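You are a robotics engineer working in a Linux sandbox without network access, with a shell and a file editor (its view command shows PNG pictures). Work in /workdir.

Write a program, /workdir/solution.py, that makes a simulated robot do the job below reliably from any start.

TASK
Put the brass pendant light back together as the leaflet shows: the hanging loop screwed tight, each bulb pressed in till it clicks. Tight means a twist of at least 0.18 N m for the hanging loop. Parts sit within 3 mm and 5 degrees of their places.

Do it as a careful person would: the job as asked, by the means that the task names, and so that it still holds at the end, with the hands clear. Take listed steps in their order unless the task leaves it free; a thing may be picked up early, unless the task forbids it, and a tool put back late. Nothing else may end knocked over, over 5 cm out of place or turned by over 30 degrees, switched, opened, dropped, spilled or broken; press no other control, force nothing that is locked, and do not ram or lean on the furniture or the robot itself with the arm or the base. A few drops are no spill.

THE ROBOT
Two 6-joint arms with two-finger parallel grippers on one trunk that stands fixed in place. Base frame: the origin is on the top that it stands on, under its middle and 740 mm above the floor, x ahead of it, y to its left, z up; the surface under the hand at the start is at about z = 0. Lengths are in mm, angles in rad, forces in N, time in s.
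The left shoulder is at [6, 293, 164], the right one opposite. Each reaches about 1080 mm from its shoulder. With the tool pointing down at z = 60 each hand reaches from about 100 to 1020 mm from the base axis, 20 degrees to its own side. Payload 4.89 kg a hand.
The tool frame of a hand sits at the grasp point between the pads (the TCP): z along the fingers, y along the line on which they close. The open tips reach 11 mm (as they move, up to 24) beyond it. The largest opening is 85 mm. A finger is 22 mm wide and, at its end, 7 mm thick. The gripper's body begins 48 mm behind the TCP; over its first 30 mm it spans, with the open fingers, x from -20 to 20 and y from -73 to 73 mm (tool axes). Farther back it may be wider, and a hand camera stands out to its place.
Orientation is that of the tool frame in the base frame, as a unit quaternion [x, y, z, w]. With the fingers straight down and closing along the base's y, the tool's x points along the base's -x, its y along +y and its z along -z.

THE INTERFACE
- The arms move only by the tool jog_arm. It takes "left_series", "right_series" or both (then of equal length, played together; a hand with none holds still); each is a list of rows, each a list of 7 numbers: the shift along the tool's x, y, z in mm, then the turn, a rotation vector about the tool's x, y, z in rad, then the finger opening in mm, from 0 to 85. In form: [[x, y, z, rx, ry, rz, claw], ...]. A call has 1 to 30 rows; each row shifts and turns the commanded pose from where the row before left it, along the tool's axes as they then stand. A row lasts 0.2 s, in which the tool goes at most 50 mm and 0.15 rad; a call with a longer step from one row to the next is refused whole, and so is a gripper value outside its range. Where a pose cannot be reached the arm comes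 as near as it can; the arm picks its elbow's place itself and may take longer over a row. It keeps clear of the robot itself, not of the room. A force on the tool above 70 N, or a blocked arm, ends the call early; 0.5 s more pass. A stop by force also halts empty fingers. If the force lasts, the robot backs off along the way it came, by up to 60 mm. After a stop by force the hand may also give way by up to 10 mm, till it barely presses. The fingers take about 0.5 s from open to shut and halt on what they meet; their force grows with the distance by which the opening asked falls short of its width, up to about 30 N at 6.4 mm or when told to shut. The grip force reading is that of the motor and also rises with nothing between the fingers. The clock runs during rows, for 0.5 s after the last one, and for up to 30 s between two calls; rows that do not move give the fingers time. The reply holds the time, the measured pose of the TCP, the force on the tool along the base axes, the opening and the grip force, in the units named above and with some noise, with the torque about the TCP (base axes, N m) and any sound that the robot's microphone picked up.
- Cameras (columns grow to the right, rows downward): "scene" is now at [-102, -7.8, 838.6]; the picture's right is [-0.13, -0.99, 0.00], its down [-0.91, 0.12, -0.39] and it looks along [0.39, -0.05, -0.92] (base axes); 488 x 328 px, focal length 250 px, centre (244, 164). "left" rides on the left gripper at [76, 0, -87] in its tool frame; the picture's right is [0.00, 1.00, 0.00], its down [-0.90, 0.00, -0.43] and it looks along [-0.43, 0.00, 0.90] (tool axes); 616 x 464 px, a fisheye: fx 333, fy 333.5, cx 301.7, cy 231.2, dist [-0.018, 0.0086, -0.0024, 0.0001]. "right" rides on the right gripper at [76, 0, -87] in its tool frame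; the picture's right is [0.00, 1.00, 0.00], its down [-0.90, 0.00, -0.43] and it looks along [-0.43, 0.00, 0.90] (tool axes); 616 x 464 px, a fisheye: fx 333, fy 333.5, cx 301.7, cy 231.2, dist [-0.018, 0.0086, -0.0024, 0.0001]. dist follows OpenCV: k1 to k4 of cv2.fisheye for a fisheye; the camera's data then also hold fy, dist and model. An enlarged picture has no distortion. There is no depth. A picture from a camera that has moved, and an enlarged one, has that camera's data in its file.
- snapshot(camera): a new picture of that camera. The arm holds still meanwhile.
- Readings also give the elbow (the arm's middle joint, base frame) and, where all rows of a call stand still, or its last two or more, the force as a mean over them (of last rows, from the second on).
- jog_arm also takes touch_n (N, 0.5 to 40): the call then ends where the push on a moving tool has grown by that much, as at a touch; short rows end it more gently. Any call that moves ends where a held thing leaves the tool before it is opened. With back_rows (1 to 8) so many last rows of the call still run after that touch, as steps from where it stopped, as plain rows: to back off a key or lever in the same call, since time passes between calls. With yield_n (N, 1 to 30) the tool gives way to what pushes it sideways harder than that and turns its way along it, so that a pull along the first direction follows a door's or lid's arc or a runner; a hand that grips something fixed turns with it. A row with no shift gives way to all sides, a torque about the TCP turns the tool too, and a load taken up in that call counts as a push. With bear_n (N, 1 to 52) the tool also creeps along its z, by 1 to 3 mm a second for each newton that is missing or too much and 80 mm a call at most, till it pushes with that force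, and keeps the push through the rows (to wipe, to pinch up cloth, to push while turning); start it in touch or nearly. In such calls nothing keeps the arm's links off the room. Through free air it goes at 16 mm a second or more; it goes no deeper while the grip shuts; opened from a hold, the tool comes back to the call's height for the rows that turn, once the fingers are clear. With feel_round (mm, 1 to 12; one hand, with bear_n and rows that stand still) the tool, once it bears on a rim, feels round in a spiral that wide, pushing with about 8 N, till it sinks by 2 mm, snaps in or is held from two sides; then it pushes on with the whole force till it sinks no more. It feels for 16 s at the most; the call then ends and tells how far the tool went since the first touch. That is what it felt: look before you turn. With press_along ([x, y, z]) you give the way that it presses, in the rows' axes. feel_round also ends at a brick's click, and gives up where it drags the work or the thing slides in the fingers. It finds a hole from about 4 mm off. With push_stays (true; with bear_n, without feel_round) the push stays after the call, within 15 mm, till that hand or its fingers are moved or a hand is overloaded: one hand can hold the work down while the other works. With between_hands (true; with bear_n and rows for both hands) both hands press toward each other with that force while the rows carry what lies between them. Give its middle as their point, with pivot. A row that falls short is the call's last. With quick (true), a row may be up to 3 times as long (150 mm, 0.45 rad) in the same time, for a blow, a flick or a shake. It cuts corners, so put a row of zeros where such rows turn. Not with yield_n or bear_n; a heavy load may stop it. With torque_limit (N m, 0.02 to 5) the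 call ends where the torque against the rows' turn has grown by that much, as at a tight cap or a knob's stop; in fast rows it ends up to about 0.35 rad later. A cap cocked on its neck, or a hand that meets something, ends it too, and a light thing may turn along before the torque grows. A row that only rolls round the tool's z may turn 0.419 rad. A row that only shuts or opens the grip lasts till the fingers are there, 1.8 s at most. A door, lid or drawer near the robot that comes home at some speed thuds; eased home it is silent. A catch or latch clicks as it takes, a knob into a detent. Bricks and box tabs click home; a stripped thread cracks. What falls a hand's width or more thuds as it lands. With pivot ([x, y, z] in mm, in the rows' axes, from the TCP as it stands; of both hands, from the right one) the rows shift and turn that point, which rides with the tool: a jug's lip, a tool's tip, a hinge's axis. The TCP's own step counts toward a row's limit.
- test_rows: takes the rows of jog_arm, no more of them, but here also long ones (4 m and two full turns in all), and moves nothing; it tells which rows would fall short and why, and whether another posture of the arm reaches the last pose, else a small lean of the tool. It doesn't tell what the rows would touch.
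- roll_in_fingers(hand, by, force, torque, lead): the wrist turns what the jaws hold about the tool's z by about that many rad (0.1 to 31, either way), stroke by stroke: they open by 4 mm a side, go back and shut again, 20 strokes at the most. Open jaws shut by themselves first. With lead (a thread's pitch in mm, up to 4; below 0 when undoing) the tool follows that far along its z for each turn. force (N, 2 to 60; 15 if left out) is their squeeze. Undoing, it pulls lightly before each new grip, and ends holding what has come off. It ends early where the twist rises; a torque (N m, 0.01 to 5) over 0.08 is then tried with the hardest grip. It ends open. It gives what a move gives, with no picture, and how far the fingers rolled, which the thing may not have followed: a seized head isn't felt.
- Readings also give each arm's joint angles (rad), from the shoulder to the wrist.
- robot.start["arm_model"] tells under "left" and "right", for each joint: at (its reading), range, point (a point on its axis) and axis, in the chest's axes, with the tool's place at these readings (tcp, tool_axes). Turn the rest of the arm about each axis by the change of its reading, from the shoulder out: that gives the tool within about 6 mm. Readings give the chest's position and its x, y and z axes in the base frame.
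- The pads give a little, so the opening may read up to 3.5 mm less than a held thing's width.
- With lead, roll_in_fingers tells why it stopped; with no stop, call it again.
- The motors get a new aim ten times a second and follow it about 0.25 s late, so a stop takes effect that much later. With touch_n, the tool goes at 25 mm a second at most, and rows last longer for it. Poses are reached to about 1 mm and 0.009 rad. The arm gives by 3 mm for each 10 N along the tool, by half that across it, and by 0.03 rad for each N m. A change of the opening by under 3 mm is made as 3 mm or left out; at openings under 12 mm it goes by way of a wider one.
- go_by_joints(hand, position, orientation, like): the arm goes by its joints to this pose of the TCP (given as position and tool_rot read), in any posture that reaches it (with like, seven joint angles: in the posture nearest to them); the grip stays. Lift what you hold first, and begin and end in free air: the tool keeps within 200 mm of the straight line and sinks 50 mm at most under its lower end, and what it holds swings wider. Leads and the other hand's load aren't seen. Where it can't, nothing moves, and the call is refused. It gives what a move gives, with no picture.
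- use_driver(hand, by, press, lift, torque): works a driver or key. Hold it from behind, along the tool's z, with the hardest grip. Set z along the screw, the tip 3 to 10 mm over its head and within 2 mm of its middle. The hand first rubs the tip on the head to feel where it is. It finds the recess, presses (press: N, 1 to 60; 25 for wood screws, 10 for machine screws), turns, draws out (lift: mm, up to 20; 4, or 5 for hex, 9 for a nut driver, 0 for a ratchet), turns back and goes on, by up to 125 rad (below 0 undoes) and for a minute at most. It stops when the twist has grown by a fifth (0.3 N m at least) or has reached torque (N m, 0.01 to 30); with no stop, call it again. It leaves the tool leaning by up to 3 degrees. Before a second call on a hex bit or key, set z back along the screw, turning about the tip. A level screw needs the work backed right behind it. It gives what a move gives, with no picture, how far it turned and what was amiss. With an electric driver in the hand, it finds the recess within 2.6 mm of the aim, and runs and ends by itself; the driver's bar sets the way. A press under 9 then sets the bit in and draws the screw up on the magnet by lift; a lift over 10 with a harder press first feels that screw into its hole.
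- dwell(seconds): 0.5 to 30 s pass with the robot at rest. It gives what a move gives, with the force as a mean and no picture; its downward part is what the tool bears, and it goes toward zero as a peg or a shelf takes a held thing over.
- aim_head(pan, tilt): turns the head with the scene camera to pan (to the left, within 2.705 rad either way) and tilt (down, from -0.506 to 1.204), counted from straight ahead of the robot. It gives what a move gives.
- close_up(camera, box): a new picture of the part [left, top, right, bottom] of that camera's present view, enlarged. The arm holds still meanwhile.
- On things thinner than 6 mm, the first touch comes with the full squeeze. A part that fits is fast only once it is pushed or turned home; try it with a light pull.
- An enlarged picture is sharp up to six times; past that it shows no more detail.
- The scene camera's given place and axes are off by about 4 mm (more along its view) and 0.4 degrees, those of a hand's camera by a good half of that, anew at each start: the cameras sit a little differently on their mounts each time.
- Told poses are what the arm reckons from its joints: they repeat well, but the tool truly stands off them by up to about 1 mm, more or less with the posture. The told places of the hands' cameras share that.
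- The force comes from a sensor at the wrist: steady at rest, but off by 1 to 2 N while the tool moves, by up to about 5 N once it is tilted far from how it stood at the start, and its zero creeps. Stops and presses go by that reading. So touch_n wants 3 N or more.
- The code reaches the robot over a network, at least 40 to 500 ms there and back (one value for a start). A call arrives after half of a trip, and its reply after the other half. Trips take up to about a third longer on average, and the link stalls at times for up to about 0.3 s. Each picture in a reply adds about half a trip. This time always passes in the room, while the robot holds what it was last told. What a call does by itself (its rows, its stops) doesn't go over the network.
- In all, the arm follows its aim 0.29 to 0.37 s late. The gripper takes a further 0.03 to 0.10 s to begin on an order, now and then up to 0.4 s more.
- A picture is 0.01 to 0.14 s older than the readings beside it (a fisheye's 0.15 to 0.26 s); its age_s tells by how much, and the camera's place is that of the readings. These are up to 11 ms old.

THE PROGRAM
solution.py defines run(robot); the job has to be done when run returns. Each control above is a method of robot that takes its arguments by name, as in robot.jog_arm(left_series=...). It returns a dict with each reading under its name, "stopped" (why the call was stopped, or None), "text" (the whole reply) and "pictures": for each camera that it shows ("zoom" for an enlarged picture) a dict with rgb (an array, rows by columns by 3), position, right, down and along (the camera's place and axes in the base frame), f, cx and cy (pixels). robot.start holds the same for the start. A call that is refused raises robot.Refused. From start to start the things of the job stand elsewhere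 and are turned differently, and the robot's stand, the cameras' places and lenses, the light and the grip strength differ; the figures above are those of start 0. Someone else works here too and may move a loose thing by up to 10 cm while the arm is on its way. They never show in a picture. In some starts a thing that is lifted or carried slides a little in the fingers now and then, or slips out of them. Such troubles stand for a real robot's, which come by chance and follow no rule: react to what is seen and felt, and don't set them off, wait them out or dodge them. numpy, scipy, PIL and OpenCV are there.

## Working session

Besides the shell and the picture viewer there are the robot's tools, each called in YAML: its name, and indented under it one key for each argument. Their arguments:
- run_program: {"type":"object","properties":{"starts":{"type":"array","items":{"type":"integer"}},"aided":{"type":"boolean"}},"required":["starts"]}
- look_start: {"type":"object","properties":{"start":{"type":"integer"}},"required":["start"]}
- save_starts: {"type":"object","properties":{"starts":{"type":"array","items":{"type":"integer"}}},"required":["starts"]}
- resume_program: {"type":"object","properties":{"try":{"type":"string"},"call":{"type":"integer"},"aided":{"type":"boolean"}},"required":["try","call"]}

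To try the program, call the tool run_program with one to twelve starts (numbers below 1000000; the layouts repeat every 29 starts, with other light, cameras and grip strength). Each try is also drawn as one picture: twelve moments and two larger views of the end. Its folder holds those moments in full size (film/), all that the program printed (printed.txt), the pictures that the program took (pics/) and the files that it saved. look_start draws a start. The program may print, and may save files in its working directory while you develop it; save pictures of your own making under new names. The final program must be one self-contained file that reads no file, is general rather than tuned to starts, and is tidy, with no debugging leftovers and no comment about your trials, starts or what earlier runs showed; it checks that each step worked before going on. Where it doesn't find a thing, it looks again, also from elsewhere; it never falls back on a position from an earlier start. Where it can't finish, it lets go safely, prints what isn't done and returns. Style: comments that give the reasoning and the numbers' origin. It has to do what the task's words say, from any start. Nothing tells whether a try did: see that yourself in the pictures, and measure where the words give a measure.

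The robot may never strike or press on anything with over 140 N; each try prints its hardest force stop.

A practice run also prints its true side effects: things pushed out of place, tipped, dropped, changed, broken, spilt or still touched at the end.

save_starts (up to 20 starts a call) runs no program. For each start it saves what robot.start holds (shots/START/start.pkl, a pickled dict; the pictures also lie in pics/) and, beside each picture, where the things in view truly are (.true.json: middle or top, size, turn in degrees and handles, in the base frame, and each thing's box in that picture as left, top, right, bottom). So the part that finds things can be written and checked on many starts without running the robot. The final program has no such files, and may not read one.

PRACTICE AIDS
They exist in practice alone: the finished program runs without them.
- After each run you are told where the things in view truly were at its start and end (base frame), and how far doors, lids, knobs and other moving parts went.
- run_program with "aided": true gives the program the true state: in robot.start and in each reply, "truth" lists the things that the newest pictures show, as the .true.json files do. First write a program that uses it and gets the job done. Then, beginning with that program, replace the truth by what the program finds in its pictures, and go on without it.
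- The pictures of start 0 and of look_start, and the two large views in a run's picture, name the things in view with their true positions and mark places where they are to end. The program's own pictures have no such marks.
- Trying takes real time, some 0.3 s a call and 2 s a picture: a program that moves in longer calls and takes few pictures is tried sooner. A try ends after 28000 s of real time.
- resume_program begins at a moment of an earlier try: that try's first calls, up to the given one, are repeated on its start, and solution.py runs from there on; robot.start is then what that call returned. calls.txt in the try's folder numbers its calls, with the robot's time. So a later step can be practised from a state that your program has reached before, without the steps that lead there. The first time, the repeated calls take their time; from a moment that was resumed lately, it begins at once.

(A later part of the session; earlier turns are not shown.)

```bash
cd /workdir; wc src/*; cat src/a_head.py src/b_shapes.py src/c_things.py
```

```text
    65    230   1720 src/a_head.py
   119    806   6516 src/b_shapes.py
   200   1438  10900 src/c_things.py
   280   2161  15796 src/d_kin.py
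   117    633   5700 src/e_arm.py
   185   1273   9904 src/f_camera.py
   231   1520  12141 src/g_find.py
    89    659   4669 src/g_fit.py
   409   2947  22824 src/h_plan.py
   250   1480  13336 src/i_eyes.py
   389   2250  20077 src/j_job.py
  2334  15397 123583 total
"""Put the brass pendant light back together, in the order of its leaflet:
column, collar and hanging loop on the centre rod, then dishes, sleeves, bulbs and shades on the arms.

Lengths are in mm, angles in rad, forces in N; places are in the robot's base frame.
"""
import contextlib
import copy
import itertools
import re

import cv2
import numpy as np
from scipy.ndimage import gaussian_filter1d, map_coordinates
from scipy.optimize import least_squares
from scipy.spatial.transform import Rotation


class Trouble(Exception):
    """A step did not come out as it should; the caller looks again and tries anew."""


def vec(*values):
    return np.array(values, float)


UP = vec(0, 0, 1)


def norm(v):
    return np.linalg.norm(v, axis=-1)


def unit(v):
    return v / np.maximum(norm(v), 1e-9)[..., None]


def turn(rotation_vector):
    return Rotation.from_rotvec(rotation_vector).as_matrix()


def turn_between(first, second):
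    """The rotation vector, in the axes of `first`, that leads to `second`."""
    return Rotation.from_matrix(first.T @ second).as_rotvec()


def heading(angle):
    return vec(np.cos(angle), np.sin(angle), 0)


def headings(angles):
    return np.stack([np.cos(angles), np.sin(angles), 0 * angles], -1)


def tool_axes(yaw, lean=0.0):
    """Fingers down, the camera on the side opposite to `yaw`; `lean` swings the fingers toward `yaw`."""
    return turn(yaw * UP) @ turn(vec(0, -lean, 0)) @ np.diag([-1.0, 1.0, -1.0])


def axes_about(axis):
    """Axes with z along `axis` and x as nearly downward as it can be (so y is level)."""
    down = -UP + axis * axis[2]
    x = unit(down) if norm(down) > 1e-6 else vec(1, 0, 0)
    return np.stack([x, np.cross(axis, x), axis], 1)


# ----------------------------------------------------------------------------------------------
# Shapes
# ----------------------------------------------------------------------------------------------

CIRCLE = headings(np.arange(24) * np.pi / 12)
WIRE_GAP = 1.5  # bodies are painted as closed wires that lie this far apart


def to_capsules(points, capsules):
    """Distance from each point to the nearest of the capsules (end, end, radius)."""
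    nearest = np.full(points.shape[:-1], np.inf)
    for start, end, radius in capsules:
        if np.ndim(start) > 1:  # a link that moves along with the rows of points
            start, end = start[:, None], end[:, None]
        along, offset = end - start, points - start
        share = np.clip((offset * along).sum(-1) / np.maximum((along * along).sum(-1), 1e-9), 0, 1)
        nearest = np.minimum(nearest, norm(offset - share[..., None] * along) - radius)
    return nearest


class Solid:
    """A body that is round about its z axis, from the corners (height, radius) of its cut face."""

    CELL, MARGIN = 0.2, 95.0  # the margin is more than the thickest link of an arm needs

    def __init__(self, *corners):
        self.corners = np.array(corners, float)
        self.wires = np.array([height * UP + max(radius - WIRE_GAP / 2, 0) * CIRCLE
                               for start, end in zip(self.corners, np.roll(self.corners, -1, 0))
                               for height, radius in np.linspace(start, end, int(norm(end - start) / WIRE_GAP) + 1, False)])
        # The distance from the body is kept as a table over height and radius.
        self.low = self.corners[:, 0].min() - self.MARGIN
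        cells = np.round((self.corners[:, ::-1] - vec(0, self.low)) / self.CELL).astype(np.int32)
        body = cv2.fillPoly(np.zeros(cells.max(0)[::-1] + int(self.MARGIN / self.CELL), np.uint8), [cells], 1)
        outside, inside = (cv2.distanceTransform(mask, cv2.DIST_L2, cv2.DIST_MASK_PRECISE) for mask in (1 - body, body))
        self.distances = self.CELL * (outside - np.maximum(inside - 1, 0))

    def distance(self, points):
        """How far points lie outside the body, up to MARGIN; below 0 inside."""
        row = np.clip((points[..., 2] - self.low) / self.CELL + 0.5, 0, self.distances.shape[0] - 1)
        column = np.minimum(np.hypot(points[..., 0], points[..., 1]) / self.CELL + 0.5, self.distances.shape[1] - 1)
        return self.distances[row.astype(int), column.astype(int)]

    def edges(self, camera, spacing=1.5):
        """Points and directions on the creases and on the outline as seen from `camera`, hidden ones too."""
        corners, bearing, away = self.corners, np.arctan2(camera[1], camera[0]), max(norm(camera[:2]), 1e-6)
        sides = np.roll(corners, -1, 0) - corners
        normals = unit(np.stack([-sides[:, 1], sides[:, 0]], 1))
        points, directions = [np.zeros((0, 3))], [np.zeros((0, 3))]
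        for (height, radius), side, normal, before in zip(corners, sides, normals, np.roll(normals, 1, 0)):
            if radius > 0:
                angles = np.linspace(0, 2 * np.pi, int(2 * np.pi * radius / spacing), endpoint=False)
                facing = [n[0] * (camera[2] - height) + n[1] * (away * np.cos(angles) - radius) for n in (before, normal)]
                crease = normal @ before < 0.75
                angles = bearing + angles[(facing[0] * facing[1] < 0) | crease & (np.maximum(*facing) > 0)]
                points.append(radius * headings(angles) + height * UP)
                directions.append(headings(angles + np.pi / 2))
            if abs(normal[1]) > 1e-6 and max(radius, radius + side[1]) > 0:
                cosine = (normal[1] * radius + normal[0] * (height - camera[2])) / (normal[1] * away)
                count = int(norm(side) / spacing + 0.5)
                for sign in (-1, 1) if abs(cosine) < 1 and count else ():
                    out = heading(bearing + sign * np.arccos(cosine))
                    run = side[0] * UP + side[1] * out
                    points.append(radius * out + height * UP + np.outer((np.arange(count) + 0.5) / count, run))
                    directions.append(np.tile(unit(run), (count, 1)))
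        return np.vstack(points), np.vstack(directions)


class Ring:
    """The ring of the hanging loop, in the plane of y and z."""

    def __init__(self, height, radius, tube):
        self.middle, self.radius, self.tube = height * UP, radius, tube
        self.wires = np.array([self.middle + vec(x, 0, 0) + (radius + out) * CIRCLE[:, [2, 0, 1]]
                               for x, out, _ in (tube - WIRE_GAP / 2) * CIRCLE[::2]])

    def distance(self, points):
        return np.hypot(norm((points - self.middle)[..., 1:]) - self.radius, points[..., 0]) - self.tube

    def edges(self, camera, spacing=1.5):
        outward = headings(np.arange(0, 2 * np.pi, spacing / self.radius))[:, [2, 0, 1]]
        line, directions = self.middle + self.radius * outward, np.cross(vec(1, 0, 0), outward)
        aside = self.tube * unit(np.cross(directions, camera - line))
        return np.vstack([line + aside, line - aside]), np.vstack([directions, directions])


class Box:
    """A box that stands on the table."""

    def __init__(self, centre, yaw, half, top):
        self.centre, self.axes, self.half, self.top = centre, turn(yaw * UP), half, top

    def distance(self, points):
        local = (points - self.centre) @ self.axes
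        over = np.concatenate([abs(local[:, :2]) - self.half, local[:, 2:] - self.top], 1)
        return norm(np.maximum(over, 0)) + np.minimum(over.max(1), 0)

    def wires(self):
        square, half = np.clip(2 * CIRCLE, -1, 1), self.half - WIRE_GAP / 2
        top = [square * (*(half - inset), 0) + self.top * UP for inset in np.arange(0, half.min(), WIRE_GAP)]
        sides = [square * (*half, 0) + height * UP for height in np.arange(0, self.top, WIRE_GAP)]
        return self.centre + np.array(top + sides) @ self.axes.T


class Placed:
    """Bodies at a place in the room."""

    def __init__(self, bodies, origin, axes=np.eye(3)):
        self.bodies, self.origin, self.axes = bodies, origin, axes

    def distance(self, points):
        found = np.full(len(points), Solid.MARGIN)
        near = (abs(points[:, 0] - self.origin[0]) < 200) & (abs(points[:, 1] - self.origin[1]) < 200)
        if near.any():
            local = (points[near] - self.origin) @ self.axes
            found[near] = np.min([body.distance(local) for body in self.bodies], 0)
        return found


# ----------------------------------------------------------------------------------------------
# The lamp and its parts. All sizes were measured in enlarged pictures of the things themselves.
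# ----------------------------------------------------------------------------------------------

PLATE_HALF, PLATE_TOP = vec(50, 50), 14.0  # the wooden plate that holds the lamp on the table
ROD_TOP, SOCKET_TOP = 160.0, 116.0
ARM_REACH, TUBE_RADIUS = 105.0, 4.5        # from the rod to each of the three sockets
ARM_LINE = ((28, 47), (45, 52), (72, 25), (98, 24), (105, 45))  # a lamp arm: (from the rod, height)
RACK_HALF, RACK_TOP = vec(22, 75), 13.0
HUB = Solid((14, 0), (14, 26), (53, 26), (57, 16), (62, 16), (62, 5), (159, 5), (160, 4), (160, 0))
SOCKET = Solid((45, 0), (45, 8.5), (62.9, 8.5), (62.9, 16.9), (66, 16.9), (66, 8.5), (115, 8.5), (116, 7.5),
               (116, 5.75), (115.1, 4.86), (105, 4.86), (105, 0))
LEAFLET_HALF, LEAFLET_DEPTH, LEAFLET_TOP = 210.0, 153.0, 265.0  # an A3 sheet that leans back by 30 degrees


class Colour:
    """A range of colours, as (lightness, red against green, blue against green).

    They are logarithms and are taken against the green table close by, which cancels the light and
    the camera's colour cast. The range runs from a colour in shadow to the same in full light.
    """

    def __init__(self, dark, bright, spread):
        self.dark, self.bright, self.spread = (np.array(v, np.float32) for v in (dark, bright, spread))

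    def match(self, tint):
        """1 within the range, falling to 0.5 at `spread` from it."""
        lit = np.clip((tint[..., :1] - self.dark[0]) / (self.bright[0] - self.dark[0]), 0, 1)
        off = (((tint - self.dark - lit * (self.bright - self.dark)) / self.spread) ** 2).sum(-1)
        return 1 / (1 + off * off * off)


GREEN = Colour((-0.8, 0, -0.01), (0.2, 0, 0), (0.4, 0.05, 0.06))
BLUE = Colour((-0.8, -0.2, 0.5), (0.4, -0.25, 0.7), (0.6, 0.35, 0.35))
BRASS = Colour((-0.7, 0.3, -0.55), (0.9, 0.27, -0.25), (0.5, 0.15, 0.28))
AMBER = Colour((-0.6, 0.57, -0.9), (0.4, 0.57, -0.75), (0.5, 0.17, 0.6))
IVORY = Colour((-0.9, 0.22, -0.25), (1.0, 0.18, -0.03), (0.4, 0.09, 0.1))
WHITE = Colour((0.3, 0.16, 0.05), (1.3, 0.16, 0.1), (0.35, 0.07, 0.08))
FROSTED = Colour((0.05, 0.085, 0.03), (0.75, 0.13, 0.12), (0.3, 0.055, 0.07))
WOOD = Colour((-0.5, 0.47, -0.36), (0.8, 0.42, -0.24), (0.5, 0.14, 0.17))
BRASS_OR_WOOD = Colour((-0.7, 0.4, -0.55), (0.9, 0.38, -0.3), (0.5, 0.26, 0.35))
# Upright is a hair off the vertical, so that an axis still tells which way the loop's ring faces.
UPRIGHT, UPSIDE_DOWN = np.pi / 2 - 1e-4, -np.pi / 2


class Kind:
    """A kind of part. All are round about their axis, but for the ring of the hanging loop.

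    wall, bore: the outside from the lower end up and the inside from there down, as (height, radius)
    rests:      how it can rest on the table, as the rise of its axis; the first is the usual one
    grips:      the heights at which the pads can take it, the best first
    end_grips:  (height, width) for pads that overlap only one of its ends, enough to move it when it lies
    inset:      how far the fingertips reach past that point
    seat:       the height of its lower end on the finished lamp
    """

    def __init__(self, name, count, colour, wall, bore, rests, grips, inset, seat, end_grips=(), ring=None):
        self.name, self.count, self.colour, self.rests = name, count, colour, rests
        self.bodies = [Solid(*wall, *bore)] + ([ring] if ring else [])
        self.wires = np.vstack([body.wires for body in self.bodies])
        self.profile = np.array(wall, float)
        if ring:
            angles = np.linspace(-0.9, np.pi / 2, 7)
            self.profile = np.vstack([wall, (ring.radius + ring.tube) * headings(angles)[:, 1::-1] + (ring.middle[2], 0)])
        self.height, self.radius = self.profile[-1, 0], self.profile[:, 1].max()
        self.grips, self.end_grips, self.inset, self.seat = grips, end_grips, inset, seat
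        self.either_way_up = np.allclose(self.profile, (self.profile * (-1, 1) + (self.height, 0))[::-1])

    def radius_at(self, height):
        return np.interp(height, *self.profile.T)

    def width_at(self, grip):
        return 2 * self.radius_at(grip + np.arange(-6, 7)).max()

    def resting(self, place, rise, yaw=0.0):
        """A part of this kind on the table, with its middle over `place`."""
        axis = heading(yaw) * np.cos(rise) + UP * np.sin(rise)
        part = Part(self, vec(*place[:2], 0) - axis * self.height / 2, axis)
        part.origin[2] -= part.wires()[..., 2].min() - WIRE_GAP / 2 * np.cos(rise)
        return part


COLUMN = Kind("blue glass column", 1, BLUE,
              [(0, 16), (5.5, 16), (7.8, 12.7), (14, 18.9), (22, 21.9), (32, 21.9), (42.5, 17.6), (51, 13), (70, 13)],
              [(70, 6.7), (68.8, 5.5), (1.2, 5.5), (0, 6.7)], (UPRIGHT, 0, UPSIDE_DOWN), grips=(62, 27), inset=8, seat=62)
COLLAR = Kind("brass collar", 1, BRASS, [(0, 13), (5, 18), (15, 18), (20, 13)],
              [(20, 6.7), (18.8, 5.5), (1.2, 5.5), (0, 6.7)], (UPRIGHT, 0), grips=(10,), inset=7, seat=132)
LOOP = Kind("hanging loop", 1, BRASS, [(0, 12.3), (0.7, 12.95), (12.8, 12.95), (15.5, 10.9), (18, 7)],
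            [(18, 0), (12, 0), (12, 5.25), (0.9, 5.25), (0, 6.15)],
            (-0.3, UPRIGHT), grips=(8,), inset=6, seat=159, end_grips=((37, 31.5),), ring=Ring(31, 12.85, 2.9))
DISH = Kind("amber glass dish", 3, AMBER, [(0, 27.2), (2.15, 29.4), (14.2, 29.4)],
            [(14.2, 26.85), (5.45, 25.35), (4.1, 8.95), (0, 8.95)], (UPRIGHT, 0, UPSIDE_DOWN), grips=(8,), inset=6, seat=66)
SLEEVE = Kind("candle sleeve", 3, IVORY, [(0, 12.2), (44.5, 12.2)], [(44.5, 9.9), (43.5, 8.95), (1, 8.95), (0, 9.9)],
              (UPRIGHT, 0), grips=(34, 22), inset=10, seat=70.5)
BULB = Kind("candle bulb", 3, WHITE,
            [(0, 3.4), (1, 4.4), (9.5, 4.4), (9.55, 6.55), (13.1, 6.55), (20.1, 9.55), (33.2, 9.55), (44.4, 5.1), (47.3, 0.1)],
            [(47.3, 0), (0, 0)], (0,), grips=(27,), inset=8, seat=106.7, end_grips=((2, 13.1), (17, 19.1), (37, 19.1)))
SHADE = Kind("frosted glass shade", 3, FROSTED,
             [(0, 24.5), (13.8, 24.5), (38.9, 28.85), (58.4, 28.85), (87.3, 24.05), (99.8, 25.85)],
             [(99.8, 23.55), (87.3, 21.75), (58.4, 26.55), (38.9, 26.55), (13.8, 22.2), (0, 22.2)],
             (UPRIGHT, 0, UPSIDE_DOWN), grips=(63, 40), inset=14, seat=70.5)
LOOP_TIGHT = COLLAR.seat + COLLAR.height  # from its seat on the rod's end it screws down onto the collar
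LEAFLET_ORDER = (COLUMN, COLLAR, LOOP, DISH, SLEEVE, BULB, SHADE)


class Part:
    """One part: `origin` is the middle of its lower end, `axis` points from there to its upper end."""

    def __init__(self, kind, origin, axis=UP):
        self.kind, self.origin, self.axis = kind, np.array(origin, float), np.array(axis, float)
        self.ready = False  # on the table: known to be within reach when its turn comes; on the lamp: known to be home

    @property
    def middle(self):
        return self.origin + self.axis * self.kind.height / 2

    @property
    def standing(self):
        return abs(self.axis[2]) > 0.9

    @property
    def rise(self):
        return np.arcsin(np.clip(self.axis[2], -1, 1))

    @property
    def yaw(self):
        return np.arctan2(self.axis[1], self.axis[0])

    def wires(self):
        return self.origin + self.kind.wires @ axes_about(self.axis).T

    def distance(self, points):
        return Placed(self.kind.bodies, self.origin, axes_about(self.axis)).distance(points)

    def balls(self):
        """Balls (x, y, z, radius) that fill the part's outline: rings of them where it is wide."""
        frame, balls = axes_about(self.axis), []
        size = min(9.0, self.kind.height / 2)
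        for height in np.linspace(size, self.kind.height - size, int(self.kind.height / 12) + 1):
            centre = self.origin + height * self.axis
            radius = self.kind.radius_at(np.linspace(height - 5, height + 5, 3)).max()
            if radius < 14:
                balls.append([*centre, radius])
            else:
                balls += [[*(centre + frame @ heading(a) * (radius - size)), size + 1]
                          for a in np.arange(0, 2 * np.pi, np.pi / 5)]
        return np.array(balls)


class Lamp:
    """The fixed body of the lamp."""

    def __init__(self, centre, yaw):
        self.centre, self.yaw = vec(centre[0], centre[1], 0), yaw
        self.plate = Box(self.centre, yaw, PLATE_HALF, PLATE_TOP)

    def arm_direction(self, peg):
        return heading(self.yaw + peg * 2 * np.pi / 3)

    def peg(self, peg):
        """The foot point of the rod (peg None) or of socket 0, 1 or 2."""
        return self.centre if peg is None else self.centre + ARM_REACH * self.arm_direction(peg)

    def tubes(self):
        """The three bent arms as (end, end, radius)."""
        lines = [[self.centre + reach * self.arm_direction(peg) + height * UP for reach, height in ARM_LINE] for peg in range(3)]
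        return [(start, end, TUBE_RADIUS) for line in lines for start, end in zip(line, line[1:])]

    def wires(self):
        return np.vstack([self.centre + HUB.wires, self.plate.wires()] + [self.peg(peg) + SOCKET.wires for peg in range(3)]
                         + [np.linspace(start, end, 20)[:, None] + (radius - 1) * CIRCLE for start, end, radius in self.tubes()])

    def distance(self, points):
        found = np.full(len(points), Solid.MARGIN)
        near = (norm(points[:, :2] - self.centre[:2]) < ARM_REACH + 17 + Solid.MARGIN) & (points[:, 2] < ROD_TOP + Solid.MARGIN)
        points = points[near]
        found[near] = np.min([HUB.distance(points - self.centre), self.plate.distance(points), to_capsules(points, self.tubes())]
                             + [SOCKET.distance(points - self.peg(peg)) for peg in range(3)], 0)
        return found


class Leaflet:
    """The leaflet on its stand, a wedge: `edge` is the middle of its lower edge, from where it leans back along `yaw`."""

    def __init__(self, edge, yaw):
        self.edge, self.axes = edge, turn(yaw * UP)

    def distance(self, points):
        back, along, up = ((points - self.edge) @ self.axes).T
        sheet = (up * LEAFLET_DEPTH - back * LEAFLET_TOP) / np.hypot(LEAFLET_DEPTH, LEAFLET_TOP)
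        return np.max([sheet, -back, back - LEAFLET_DEPTH - 45, abs(along) - LEAFLET_HALF - 5, up - LEAFLET_TOP], 0) - 3

    def balls(self):
        """Balls that cover the sheet and the wedge's two ends."""
        points = np.array([(back, along, up * back / LEAFLET_DEPTH) for back in np.linspace(0, LEAFLET_DEPTH, 34)
                           for along in np.linspace(-LEAFLET_HALF, LEAFLET_HALF, 43)
                           for up in ((LEAFLET_TOP,) if abs(along) < LEAFLET_HALF else np.linspace(0, LEAFLET_TOP, 20))])
        return np.c_[self.edge + points @ self.axes.T, np.full(len(points), 8.0)]
```

```bash
cd /workdir; cat src/j_job.py
```

```text
# ----------------------------------------------------------------------------------------------
# The job
# ----------------------------------------------------------------------------------------------

LIGHT_TOUCH = 5.0   # the force reading is off by 1 to 2 N while the tool moves
FIRM_TOUCH = 12.0   # enough for a peg's chamfer to guide a part that is 2 mm off
LIGHT_PULL = 3.5    # a reading at rest is good to about 1 N
HARDEST_PUSH = 36.0  # push fits take 30 N at most, and a leaning tool reads up to 5 N wrong
SIDE_GIVE = 0.15    # mm that the arm gives for each newton across the tool
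THREAD_LEAD = 1.5   # mm a turn, as on an M10 rod
TIGHT_TWIST = 0.32  # N m: the 0.18 that is asked for, with room for the error of the reading
ATTEMPTS = 24       # for each kind of part, counting those that only clear the way


class Job(Observer):
    """Takes the parts one by one and fits them."""

    def __init__(self, robot):
        super().__init__(robot)
        self.grasp = None  # how the part in the fingers was taken
        self.held = None   # how it lies in the tool's axes
        self.down = None   # which way was down in these axes when that was last known

    @property
    def arm(self):
        return self.arms[self.grasp.hand]

    def holds(self):
        """Whether the fingers are shut on something as wide as their part; the pads give a little."""
        return abs(self.arm.read("width") - self.grasp.width + 0.5) < 3

    def check_hold(self):
        if not self.holds():
            raise Trouble(f"the {self.held.kind.name} slipped out of the fingers")

    def foot(self):
        """Where the lower end of the part in the fingers is."""
        return carried(self.held, *self.arm.measured).origin

    # Picking up and putting down

    def take(self, grasp):
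        """Looks at a loose part from close by, and picks it up."""
        part, hand, before = grasp.part, grasp.hand, copy.copy(grasp.part)
        self.inspect(hand, part, np.arctan2(-grasp.axes[0, 1], grasp.axes[1, 1]))
        grasp.follow(before)
        with self.scene.attempt(hand, grasp.position, grasp.axes):
            if grasp.find_ways(self.scene.changed(gone=[part]).room(hand), self.scene.room(hand)) < TIGHT_GAP:
                raise Trouble(f"the {part.kind.name} has to be taken in another way")
            self.reach(grasp)
            self.scene.forget(part)
            self.lift()
        self.arm.glide(self.arm.line(grasp.position + grasp.way_out.corners[-1], step=30))
        self.check_hold()

    def reach(self, grasp):
        """Brings the open fingers round a part, feeling for anything in their way, and shuts them.

        Returns the force reading in free air.
        """
        self.grasp, part = grasp, grasp.part
        arm, (leg, top) = self.arm, grasp.position + np.array(grasp.way_in.corners)
        poses = arm.line(leg, step=5, start=(top, grasp.axes))
        poses += arm.line(grasp.position, step=4, start=poses[-1])
        if not self.travel(grasp.hand, top, grasp.axes, grasp.opening, then=poses):
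            raise Trouble(f"the hand cannot get to the {part.kind.name} in this way")
        free = arm.read("contact_force")
        try:
            # Within 2 mm of the goal it is only the table that the fingertips have met.
            if arm.play(poses + poses[-1:], touch_n=LIGHT_TOUCH) and norm(arm.position - grasp.position) > 2:
                raise Trouble(f"the hand met something on its way to the {part.kind.name}")
            # A last look before the fingers shut, in case the part was moved while the hand came down.
            if part in self.scene.loose and self.is_gone(grasp.hand, part):
                raise Trouble(f"the {part.kind.name} is not between the fingers")
            arm.grip(0)
            if not self.holds():
                arm.grip(grasp.opening)
                self.scene.forget(part)
                raise Trouble(f"the fingers did not get hold of the {part.kind.name}")
        except Trouble:
            arm.back_along(poses)
            raise
        # The pads have drawn the part into their middle plane, as planned.
        position, axes = arm.measured
        planned = carried(grasp.held, grasp.position, grasp.axes)
        self.held, self.down = Part(part.kind, (planned.origin - position) @ axes, planned.axis @ axes), -UP @ axes
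        self.held.origin[1], self.held.axis[1] = grasp.held.origin[1], grasp.held.axis[1]
        return free

    def lift(self):
        """Takes a part off the table, gently while it could still catch on its neighbours."""
        grasp, arm = self.grasp, self.arm
        leg = arm.position + grasp.way_out.corners[0]
        poses = arm.through([leg, leg + 25 * UP], step=5)
        if arm.play(poses, touch_n=FIRM_TOUCH) and self.holds():
            arm.back_along([(grasp.position, grasp.axes)] + poses)
            self.scene.loose.append(grasp.part)
            self.let_go(grasp.way_in, grasp.opening)
            raise Trouble(f"the {grasp.part.kind.name} caught on something as it was lifted")

    def look_in_hand(self):
        """Measures how the part lies between the pads now. Returns how far it has moved."""
        hand, before, pose = self.grasp.hand, self.held, self.arm.measured
        self.check_hold()
        down = -UP @ pose[1]
        downs = unit(np.linspace(down, self.down, 1 + int(2 * norm(down - self.down))) * (1, 0, 1))
        points = carried(before, *pose).wires().reshape(-1, 3)
        picture = self.close_up(hand, [points, points + SLIDE * pose[1] @ downs[-1]]).placed(*self.mounts[hand])
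        found, share = fit_held(picture, before, self.grasp.across, self.grasp.width, downs)
        if share < CLEAR_SHARE:
            raise Trouble(f"the {before.kind.name} is not seen clearly between the fingers")
        self.held, self.down = found, down
        return max(norm(found.origin - before.origin), norm(found.middle - before.middle))

    def let_go(self, way, opening):
        """Opens the fingers and leaves along this way."""
        arm = self.arm
        # Any push is taken off first, or the hand would dip as it opens.
        arm.play(arm.line(arm.measured[0]))
        arm.grip(opening)
        self.held = None
        poses = arm.through(arm.position + np.array(way.corners), step=20)
        arm.glide(poses + poses[-1:] * 2)

    def put_down(self):
        """Sets the part in the fingers down on the table, if possible where it is easy to fit from."""
        grasp, arm, opening = self.grasp, self.arm, self.grasp.width + RELEASE
        if abs(self.held.axis[1]) + abs(self.held.origin[1]) < 0.1:
            with contextlib.suppress(Trouble):
                self.look_in_hand()
        self.check_hold()
        laying = self.scene.good_laying(grasp, self.held) or next(self.scene.layings(grasp, self.held), None)
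        if laying is None:
            raise Trouble(f"no place was found to put the {self.held.kind.name} down")
        position, axes, laid = laying
        poses = arm.line(position + 20 * UP, step=5, start=(position + LIFT * UP, axes))
        poses += arm.line(position - 8 * UP, step=2, start=poses[-1])
        with self.scene.attempt(grasp.hand, position, axes):
            if not self.travel(grasp.hand, position + LIFT * UP, axes, held=self.held, then=poses):
                raise Trouble(f"the hand cannot get to where the {laid.kind.name} is to be put down")
            # A part that has slid in the fingers meets the table up to 20 mm early.
            if arm.play(poses, touch_n=LIGHT_TOUCH) and arm.position[2] > position[2] + 20 and self.holds():
                arm.back_along(poses)
                raise Trouble(f"something is in the way where the {laid.kind.name} is to be put down")
        self.check_hold()
        self.scene.loose.append(laid)
        self.let_go(Way(self.room(grasp.hand), position, axes, opening), opening)

    # Fitting

    def line_up(self):
        """Holds the part upright over a free peg. Returns the placing."""
        hand, arm, kind, placing = self.grasp.hand, self.arm, self.held.kind, None
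        for _ in range(8):
            options = self.scene.placings(hand, self.held, self.grasp.width)
            if not options:
                break
            # After a slide in the fingers the hand stays where it is, if that still has room.
            placing = next((p for p in options if placing and (p.peg, p.yaw) == (placing.peg, placing.yaw)), options[0])
            hover, seated = (self.peg(hand, placing.peg) + height * UP for height in (entry_height(kind) + HOVER, kind.seat))
            above, below = (upright_pose(self.held, foot, placing.yaw) for foot in (hover, seated))
            if not self.travel(hand, *above, held=self.held, then=arm.line(below[0], step=5, start=above)):
                self.scene.note_failure(hand, *below)
            elif self.look_in_hand() < 3:
                above = upright_pose(self.held, hover, placing.yaw)
                arm.glide(arm.line(*above) + [above] * 2)
                # What the arm still lacks of the pose is made up for, at the part's lower end.
                if norm((hover - self.foot())[:2]) > 0.5:
                    arm.play(arm.line(arm.position + (hover - self.foot()) * (1, 1, 0)) * 2)
                return placing
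        raise Trouble(f"no way was found to bring the {kind.name} over its place")

    def lower(self, seat, free):
        """Lowers the part till its lower end meets its seat. Where it meets the peg's end instead, it feels for the hole.

        free: the force reading with the part in free air
        """
        arm, kind = self.arm, self.held.kind
        entry = DISH.seat + DISH.height if kind is SHADE else entry_height(kind)
        for _ in range(6):
            left = self.foot()[2] - seat[2]
            poses = arm.through([arm.position - max(left - 5, 0) * UP], step=4)
            poses += arm.line(arm.position - (left + 6) * UP, step=2, start=poses[-1])
            stopped = arm.play(poses, touch_n=FIRM_TOUCH)
            if stopped and self.foot()[2] > seat[2] + 2.5:
                with contextlib.suppress(Trouble):
                    self.look_in_hand()  # it may have slid since it was last seen
            self.check_hold()
            miss = seat - self.foot()
            if not stopped or miss[2] > -2.5:
                return
            if self.foot()[2] < entry - 4:
                # On the peg it only binds, so the hand gives way to the push from the side.
                arm.play(arm.line(arm.position + SIDE_GIVE * (arm.read("contact_force") - free) * (1, 1, 0)) * 2)
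            elif norm(miss[:2]) > 3:
                arm.play(arm.through(arm.position + 8 * UP + [0 * UP, miss * (1, 1, 0)], step=4))
            else:
                arm.play(arm.stay(3), bear_n=10, feel_round=5, press_along=(-UP @ arm.axes).tolist())
        raise Trouble(f"the {kind.name} does not go down onto its seat")

    def holds_fast(self, free):
        """Tries the part with a light pull, up to 5 N more at each step. One that is not fast ends 6 mm higher."""
        arm, start = self.arm, self.arm.position
        for height in (1.5, 3, 4.5, 6):
            arm.play([(start + height * UP, arm.axes)] * 4)
            if arm.read("contact_force")[2] < free[2] - LIGHT_PULL:
                return True
        return False

    def catch_thread(self, free):
        """Sets the loop on the rod till its thread holds it. That takes from 2 mm off, so the tries lie 3 mm apart."""
        arm, first = self.arm, self.arm.position
        for aside in 3 * CIRCLE[::4]:
            if self.holds_fast(free):
                return
            self.check_hold()
            arm.play(arm.line(first + aside + 6 * UP) * 3)
            arm.play(arm.line(first + aside - 6 * UP, step=2), touch_n=FIRM_TOUCH)
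        if not self.holds_fast(free):
            raise Trouble("the hanging loop does not catch on the rod's thread")

    def press_in(self, free):
        """Presses a bulb down, a little harder each time. Returns whether it is fast."""
        arm, start = self.arm, self.arm.position
        for _ in range(12):
            if arm.has_clicked() or arm.read("contact_force")[2] > HARDEST_PUSH or arm.play(arm.line(arm.position - 1.5 * UP) * 3):
                break
        if arm.has_clicked():
            return True
        # A bulb that went in earlier does not click again.
        arm.play(arm.line(start, step=3))
        if self.holds_fast(free):
            return True
        arm.play(arm.line(start, step=2), touch_n=LIGHT_TOUCH)
        return False

    def set_home(self, part, free):
        """Brings the part in the fingers straight down to the place of `part`, which is marked ready if it is home there."""
        arm, kind = self.arm, part.kind
        above, arm.sounds = arm.position, []
        try:
            with self.scene.attempt(self.grasp.hand, arm.position + part.origin - self.foot(), arm.axes):
                self.lower(part.origin, free)
                if kind is LOOP:
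                    self.catch_thread(free)
            part.ready = self.press_in(free) if kind is BULB else kind is not LOOP
        except Trouble:
            # A part that has slipped out here, or is stuck, stays where it is and gets looked at.
            if self.holds() and not arm.play(arm.line(above, step=4), touch_n=2 * FIRM_TOUCH):
                raise

    def fit(self):
        """Brings the part in the fingers onto a peg, lets go of it there, and sees that it stays."""
        hand, kind = self.grasp.hand, self.held.kind
        placing = self.line_up()
        facing = np.cross(self.arm.axes @ self.grasp.across, UP)
        part = Part(kind, self.peg(hand, placing.peg) + kind.seat * UP, unit(UP + 1e-4 * facing))
        self.set_home(part, self.arm.read("contact_force"))
        self.scene.fitted[kind, placing.peg] = part
        self.let_go(placing.way_off, self.grasp.width + RELEASE)
        # The loop is tried with the fingers next, and a bulb that is fast needs no more proof.
        if kind is not LOOP and not (kind is BULB and part.ready):
            felt_home, part.ready = part.ready, False
            height = self.height_on_peg(hand, part, FAINT_SHARE)
            if height is not None and height > 4:
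                part.origin[2] += height
            elif height is not None:
                part.ready = felt_home

    def press_home(self, kind, peg):
        """Takes hold again of a part that may not be home on its peg, and presses it down."""
        part = self.scene.fitted[kind, peg]
        grasp = self.scene.grasp_in_place(part)
        self.park(OTHER[grasp.hand])
        with self.scene.attempt(grasp.hand, grasp.position, grasp.axes):
            free = self.reach(grasp)
        part.origin[2] = kind.seat
        try:
            self.set_home(part, free)
        finally:
            self.let_go(grasp.way_in, grasp.opening)

    def tighten(self):
        """Takes the hanging loop from above and screws it down till the twist says that it is tight."""
        loop, width = self.scene.fitted[LOOP, None], LOOP.width_at(8)
        place = loop.origin + (3 + fingertip(width)) * UP  # the fingertips stay 3 mm above the nut's lower face
        options = [(hand, tool_axes(loop.yaw + side * np.pi / 2)) for hand in SIDE for side in (-1, 1)]
        for hand, axes in sorted(options, key=lambda o: np.nan_to_num(awkward(solve_joints(o[0], place, o[1]))[0], nan=99)):
            self.park(OTHER[hand])
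            arm, above = self.arms[hand], self.peg(hand, None) + (place[2] + 65) * UP
            poses = arm.line(above - 65 * UP, step=5, start=(above, axes))
            if self.travel(hand, above, axes, 50, then=poses):
                break
        else:
            raise Trouble("neither hand gets over the hanging loop")
        try:
            if arm.play(poses, touch_n=LIGHT_TOUCH):
                raise Trouble("the hand met something on its way to the hanging loop")
            if arm.grip(0) < width - 4:
                self.scene.forget(loop)
                raise Trouble("the hanging loop is not on the rod")
            # The 7 mm down to the collar are 4.7 turns, or 29 rad.
            for _ in range(4):
                reply = arm.call("roll_in_fingers", hand=hand, by=16, force=25, torque=TIGHT_TWIST, lead=THREAD_LEAD)
                arm.position, arm.axes = arm.measured
                if "torque asked for" in (reply["stopped"] or ""):
                    break
            else:
                raise Trouble("the hanging loop does not get tight")
        finally:
            arm.grip(50)
            arm.glide(arm.line(above, step=20) + [(above, arm.axes)] * 2)
        loop.origin[2] = LOOP_TIGHT
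        height = self.height_on_peg(hand, loop, FAINT_SHARE, LOOP.bodies[:1])
        if height is None or height > 4:
            loop.origin[2] = LOOP.seat
            raise Trouble("the hanging loop is not seen down on the collar")
        loop.ready = True

    # The whole

    def recover(self, kind):
        """After trouble: sets down what is still held, and finds what has gone astray."""
        if self.held and self.holds():
            self.put_down()
        self.held = None
        if any(map(self.scene.missing, LEAFLET_ORDER)):
            self.survey()
        # A part that slipped out over a peg may have dropped onto it; the fingers will tell for sure.
        for peg in self.scene.open_pegs(kind):
            part, hand = self.scene.seated(kind, peg), self.scene.hands_for(self.scene.lamp.peg(peg))[0]
            if self.scene.missing(kind) and self.height_on_peg(hand, part, CLEAR_SHARE - 0.05) is not None:
                self.scene.fitted[kind, peg] = part

    def step(self, kind):
        """Does the next thing toward having all parts of this kind home."""
        for (other, peg), part in self.scene.fitted.items():
            if not part.ready:
                return self.tighten() if other is LOOP else self.press_home(other, peg)
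        grasp, onto_lamp = self.scene.next_move(kind)
        self.take(grasp)
        return self.fit() if onto_lamp else self.put_down()

    def lacking(self, kind):
        """How many parts of this kind are not home yet."""
        return kind.count - sum(other is kind and part.ready for (other, _), part in self.scene.fitted.items()) if self.scene else kind.count

    def work(self):
        self.survey()
        self.measure_pegs()
        for kind in LEAFLET_ORDER:
            troubled = False
            for _ in range(ATTEMPTS):
                try:
                    if troubled:
                        self.recover(kind)
                    self.step(kind)
                    troubled, self.scene.failed = False, []
                except Trouble as trouble:
                    print(f"Trying again: {trouble}.")
                    troubled = True
                if not self.lacking(kind):
                    break
            else:
                raise Trouble(f"the {kind.name} could not be fitted")

    def withdraw(self):
        """Sets down anything that is still held, at worst on whatever is right below, and clears the hands away."""
        with contextlib.suppress(Trouble):
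            if self.held and self.holds():
                self.put_down()
        with contextlib.suppress(Trouble):
            if self.held and self.holds():
                self.arm.play(self.arm.line(self.arm.position - (self.foot()[2] + 20) * UP, step=5), touch_n=LIGHT_TOUCH)
                self.let_go(Way(self.room(self.grasp.hand), *self.arm.measured, self.grasp.opening), self.grasp.opening)
        for hand in SIDE:
            with contextlib.suppress(Trouble):
                self.park(hand)


def run(robot):
    job = Job(robot)
    try:
        job.work()
    except Trouble as trouble:
        print(f"Stopped: {trouble}.")
    job.withdraw()
    left = [f"{kind.name} ({job.lacking(kind)})" for kind in LEAFLET_ORDER if job.lacking(kind)]
    print(f"Not done: {', '.join(left)}." if left else "The pendant light is together again.")
```

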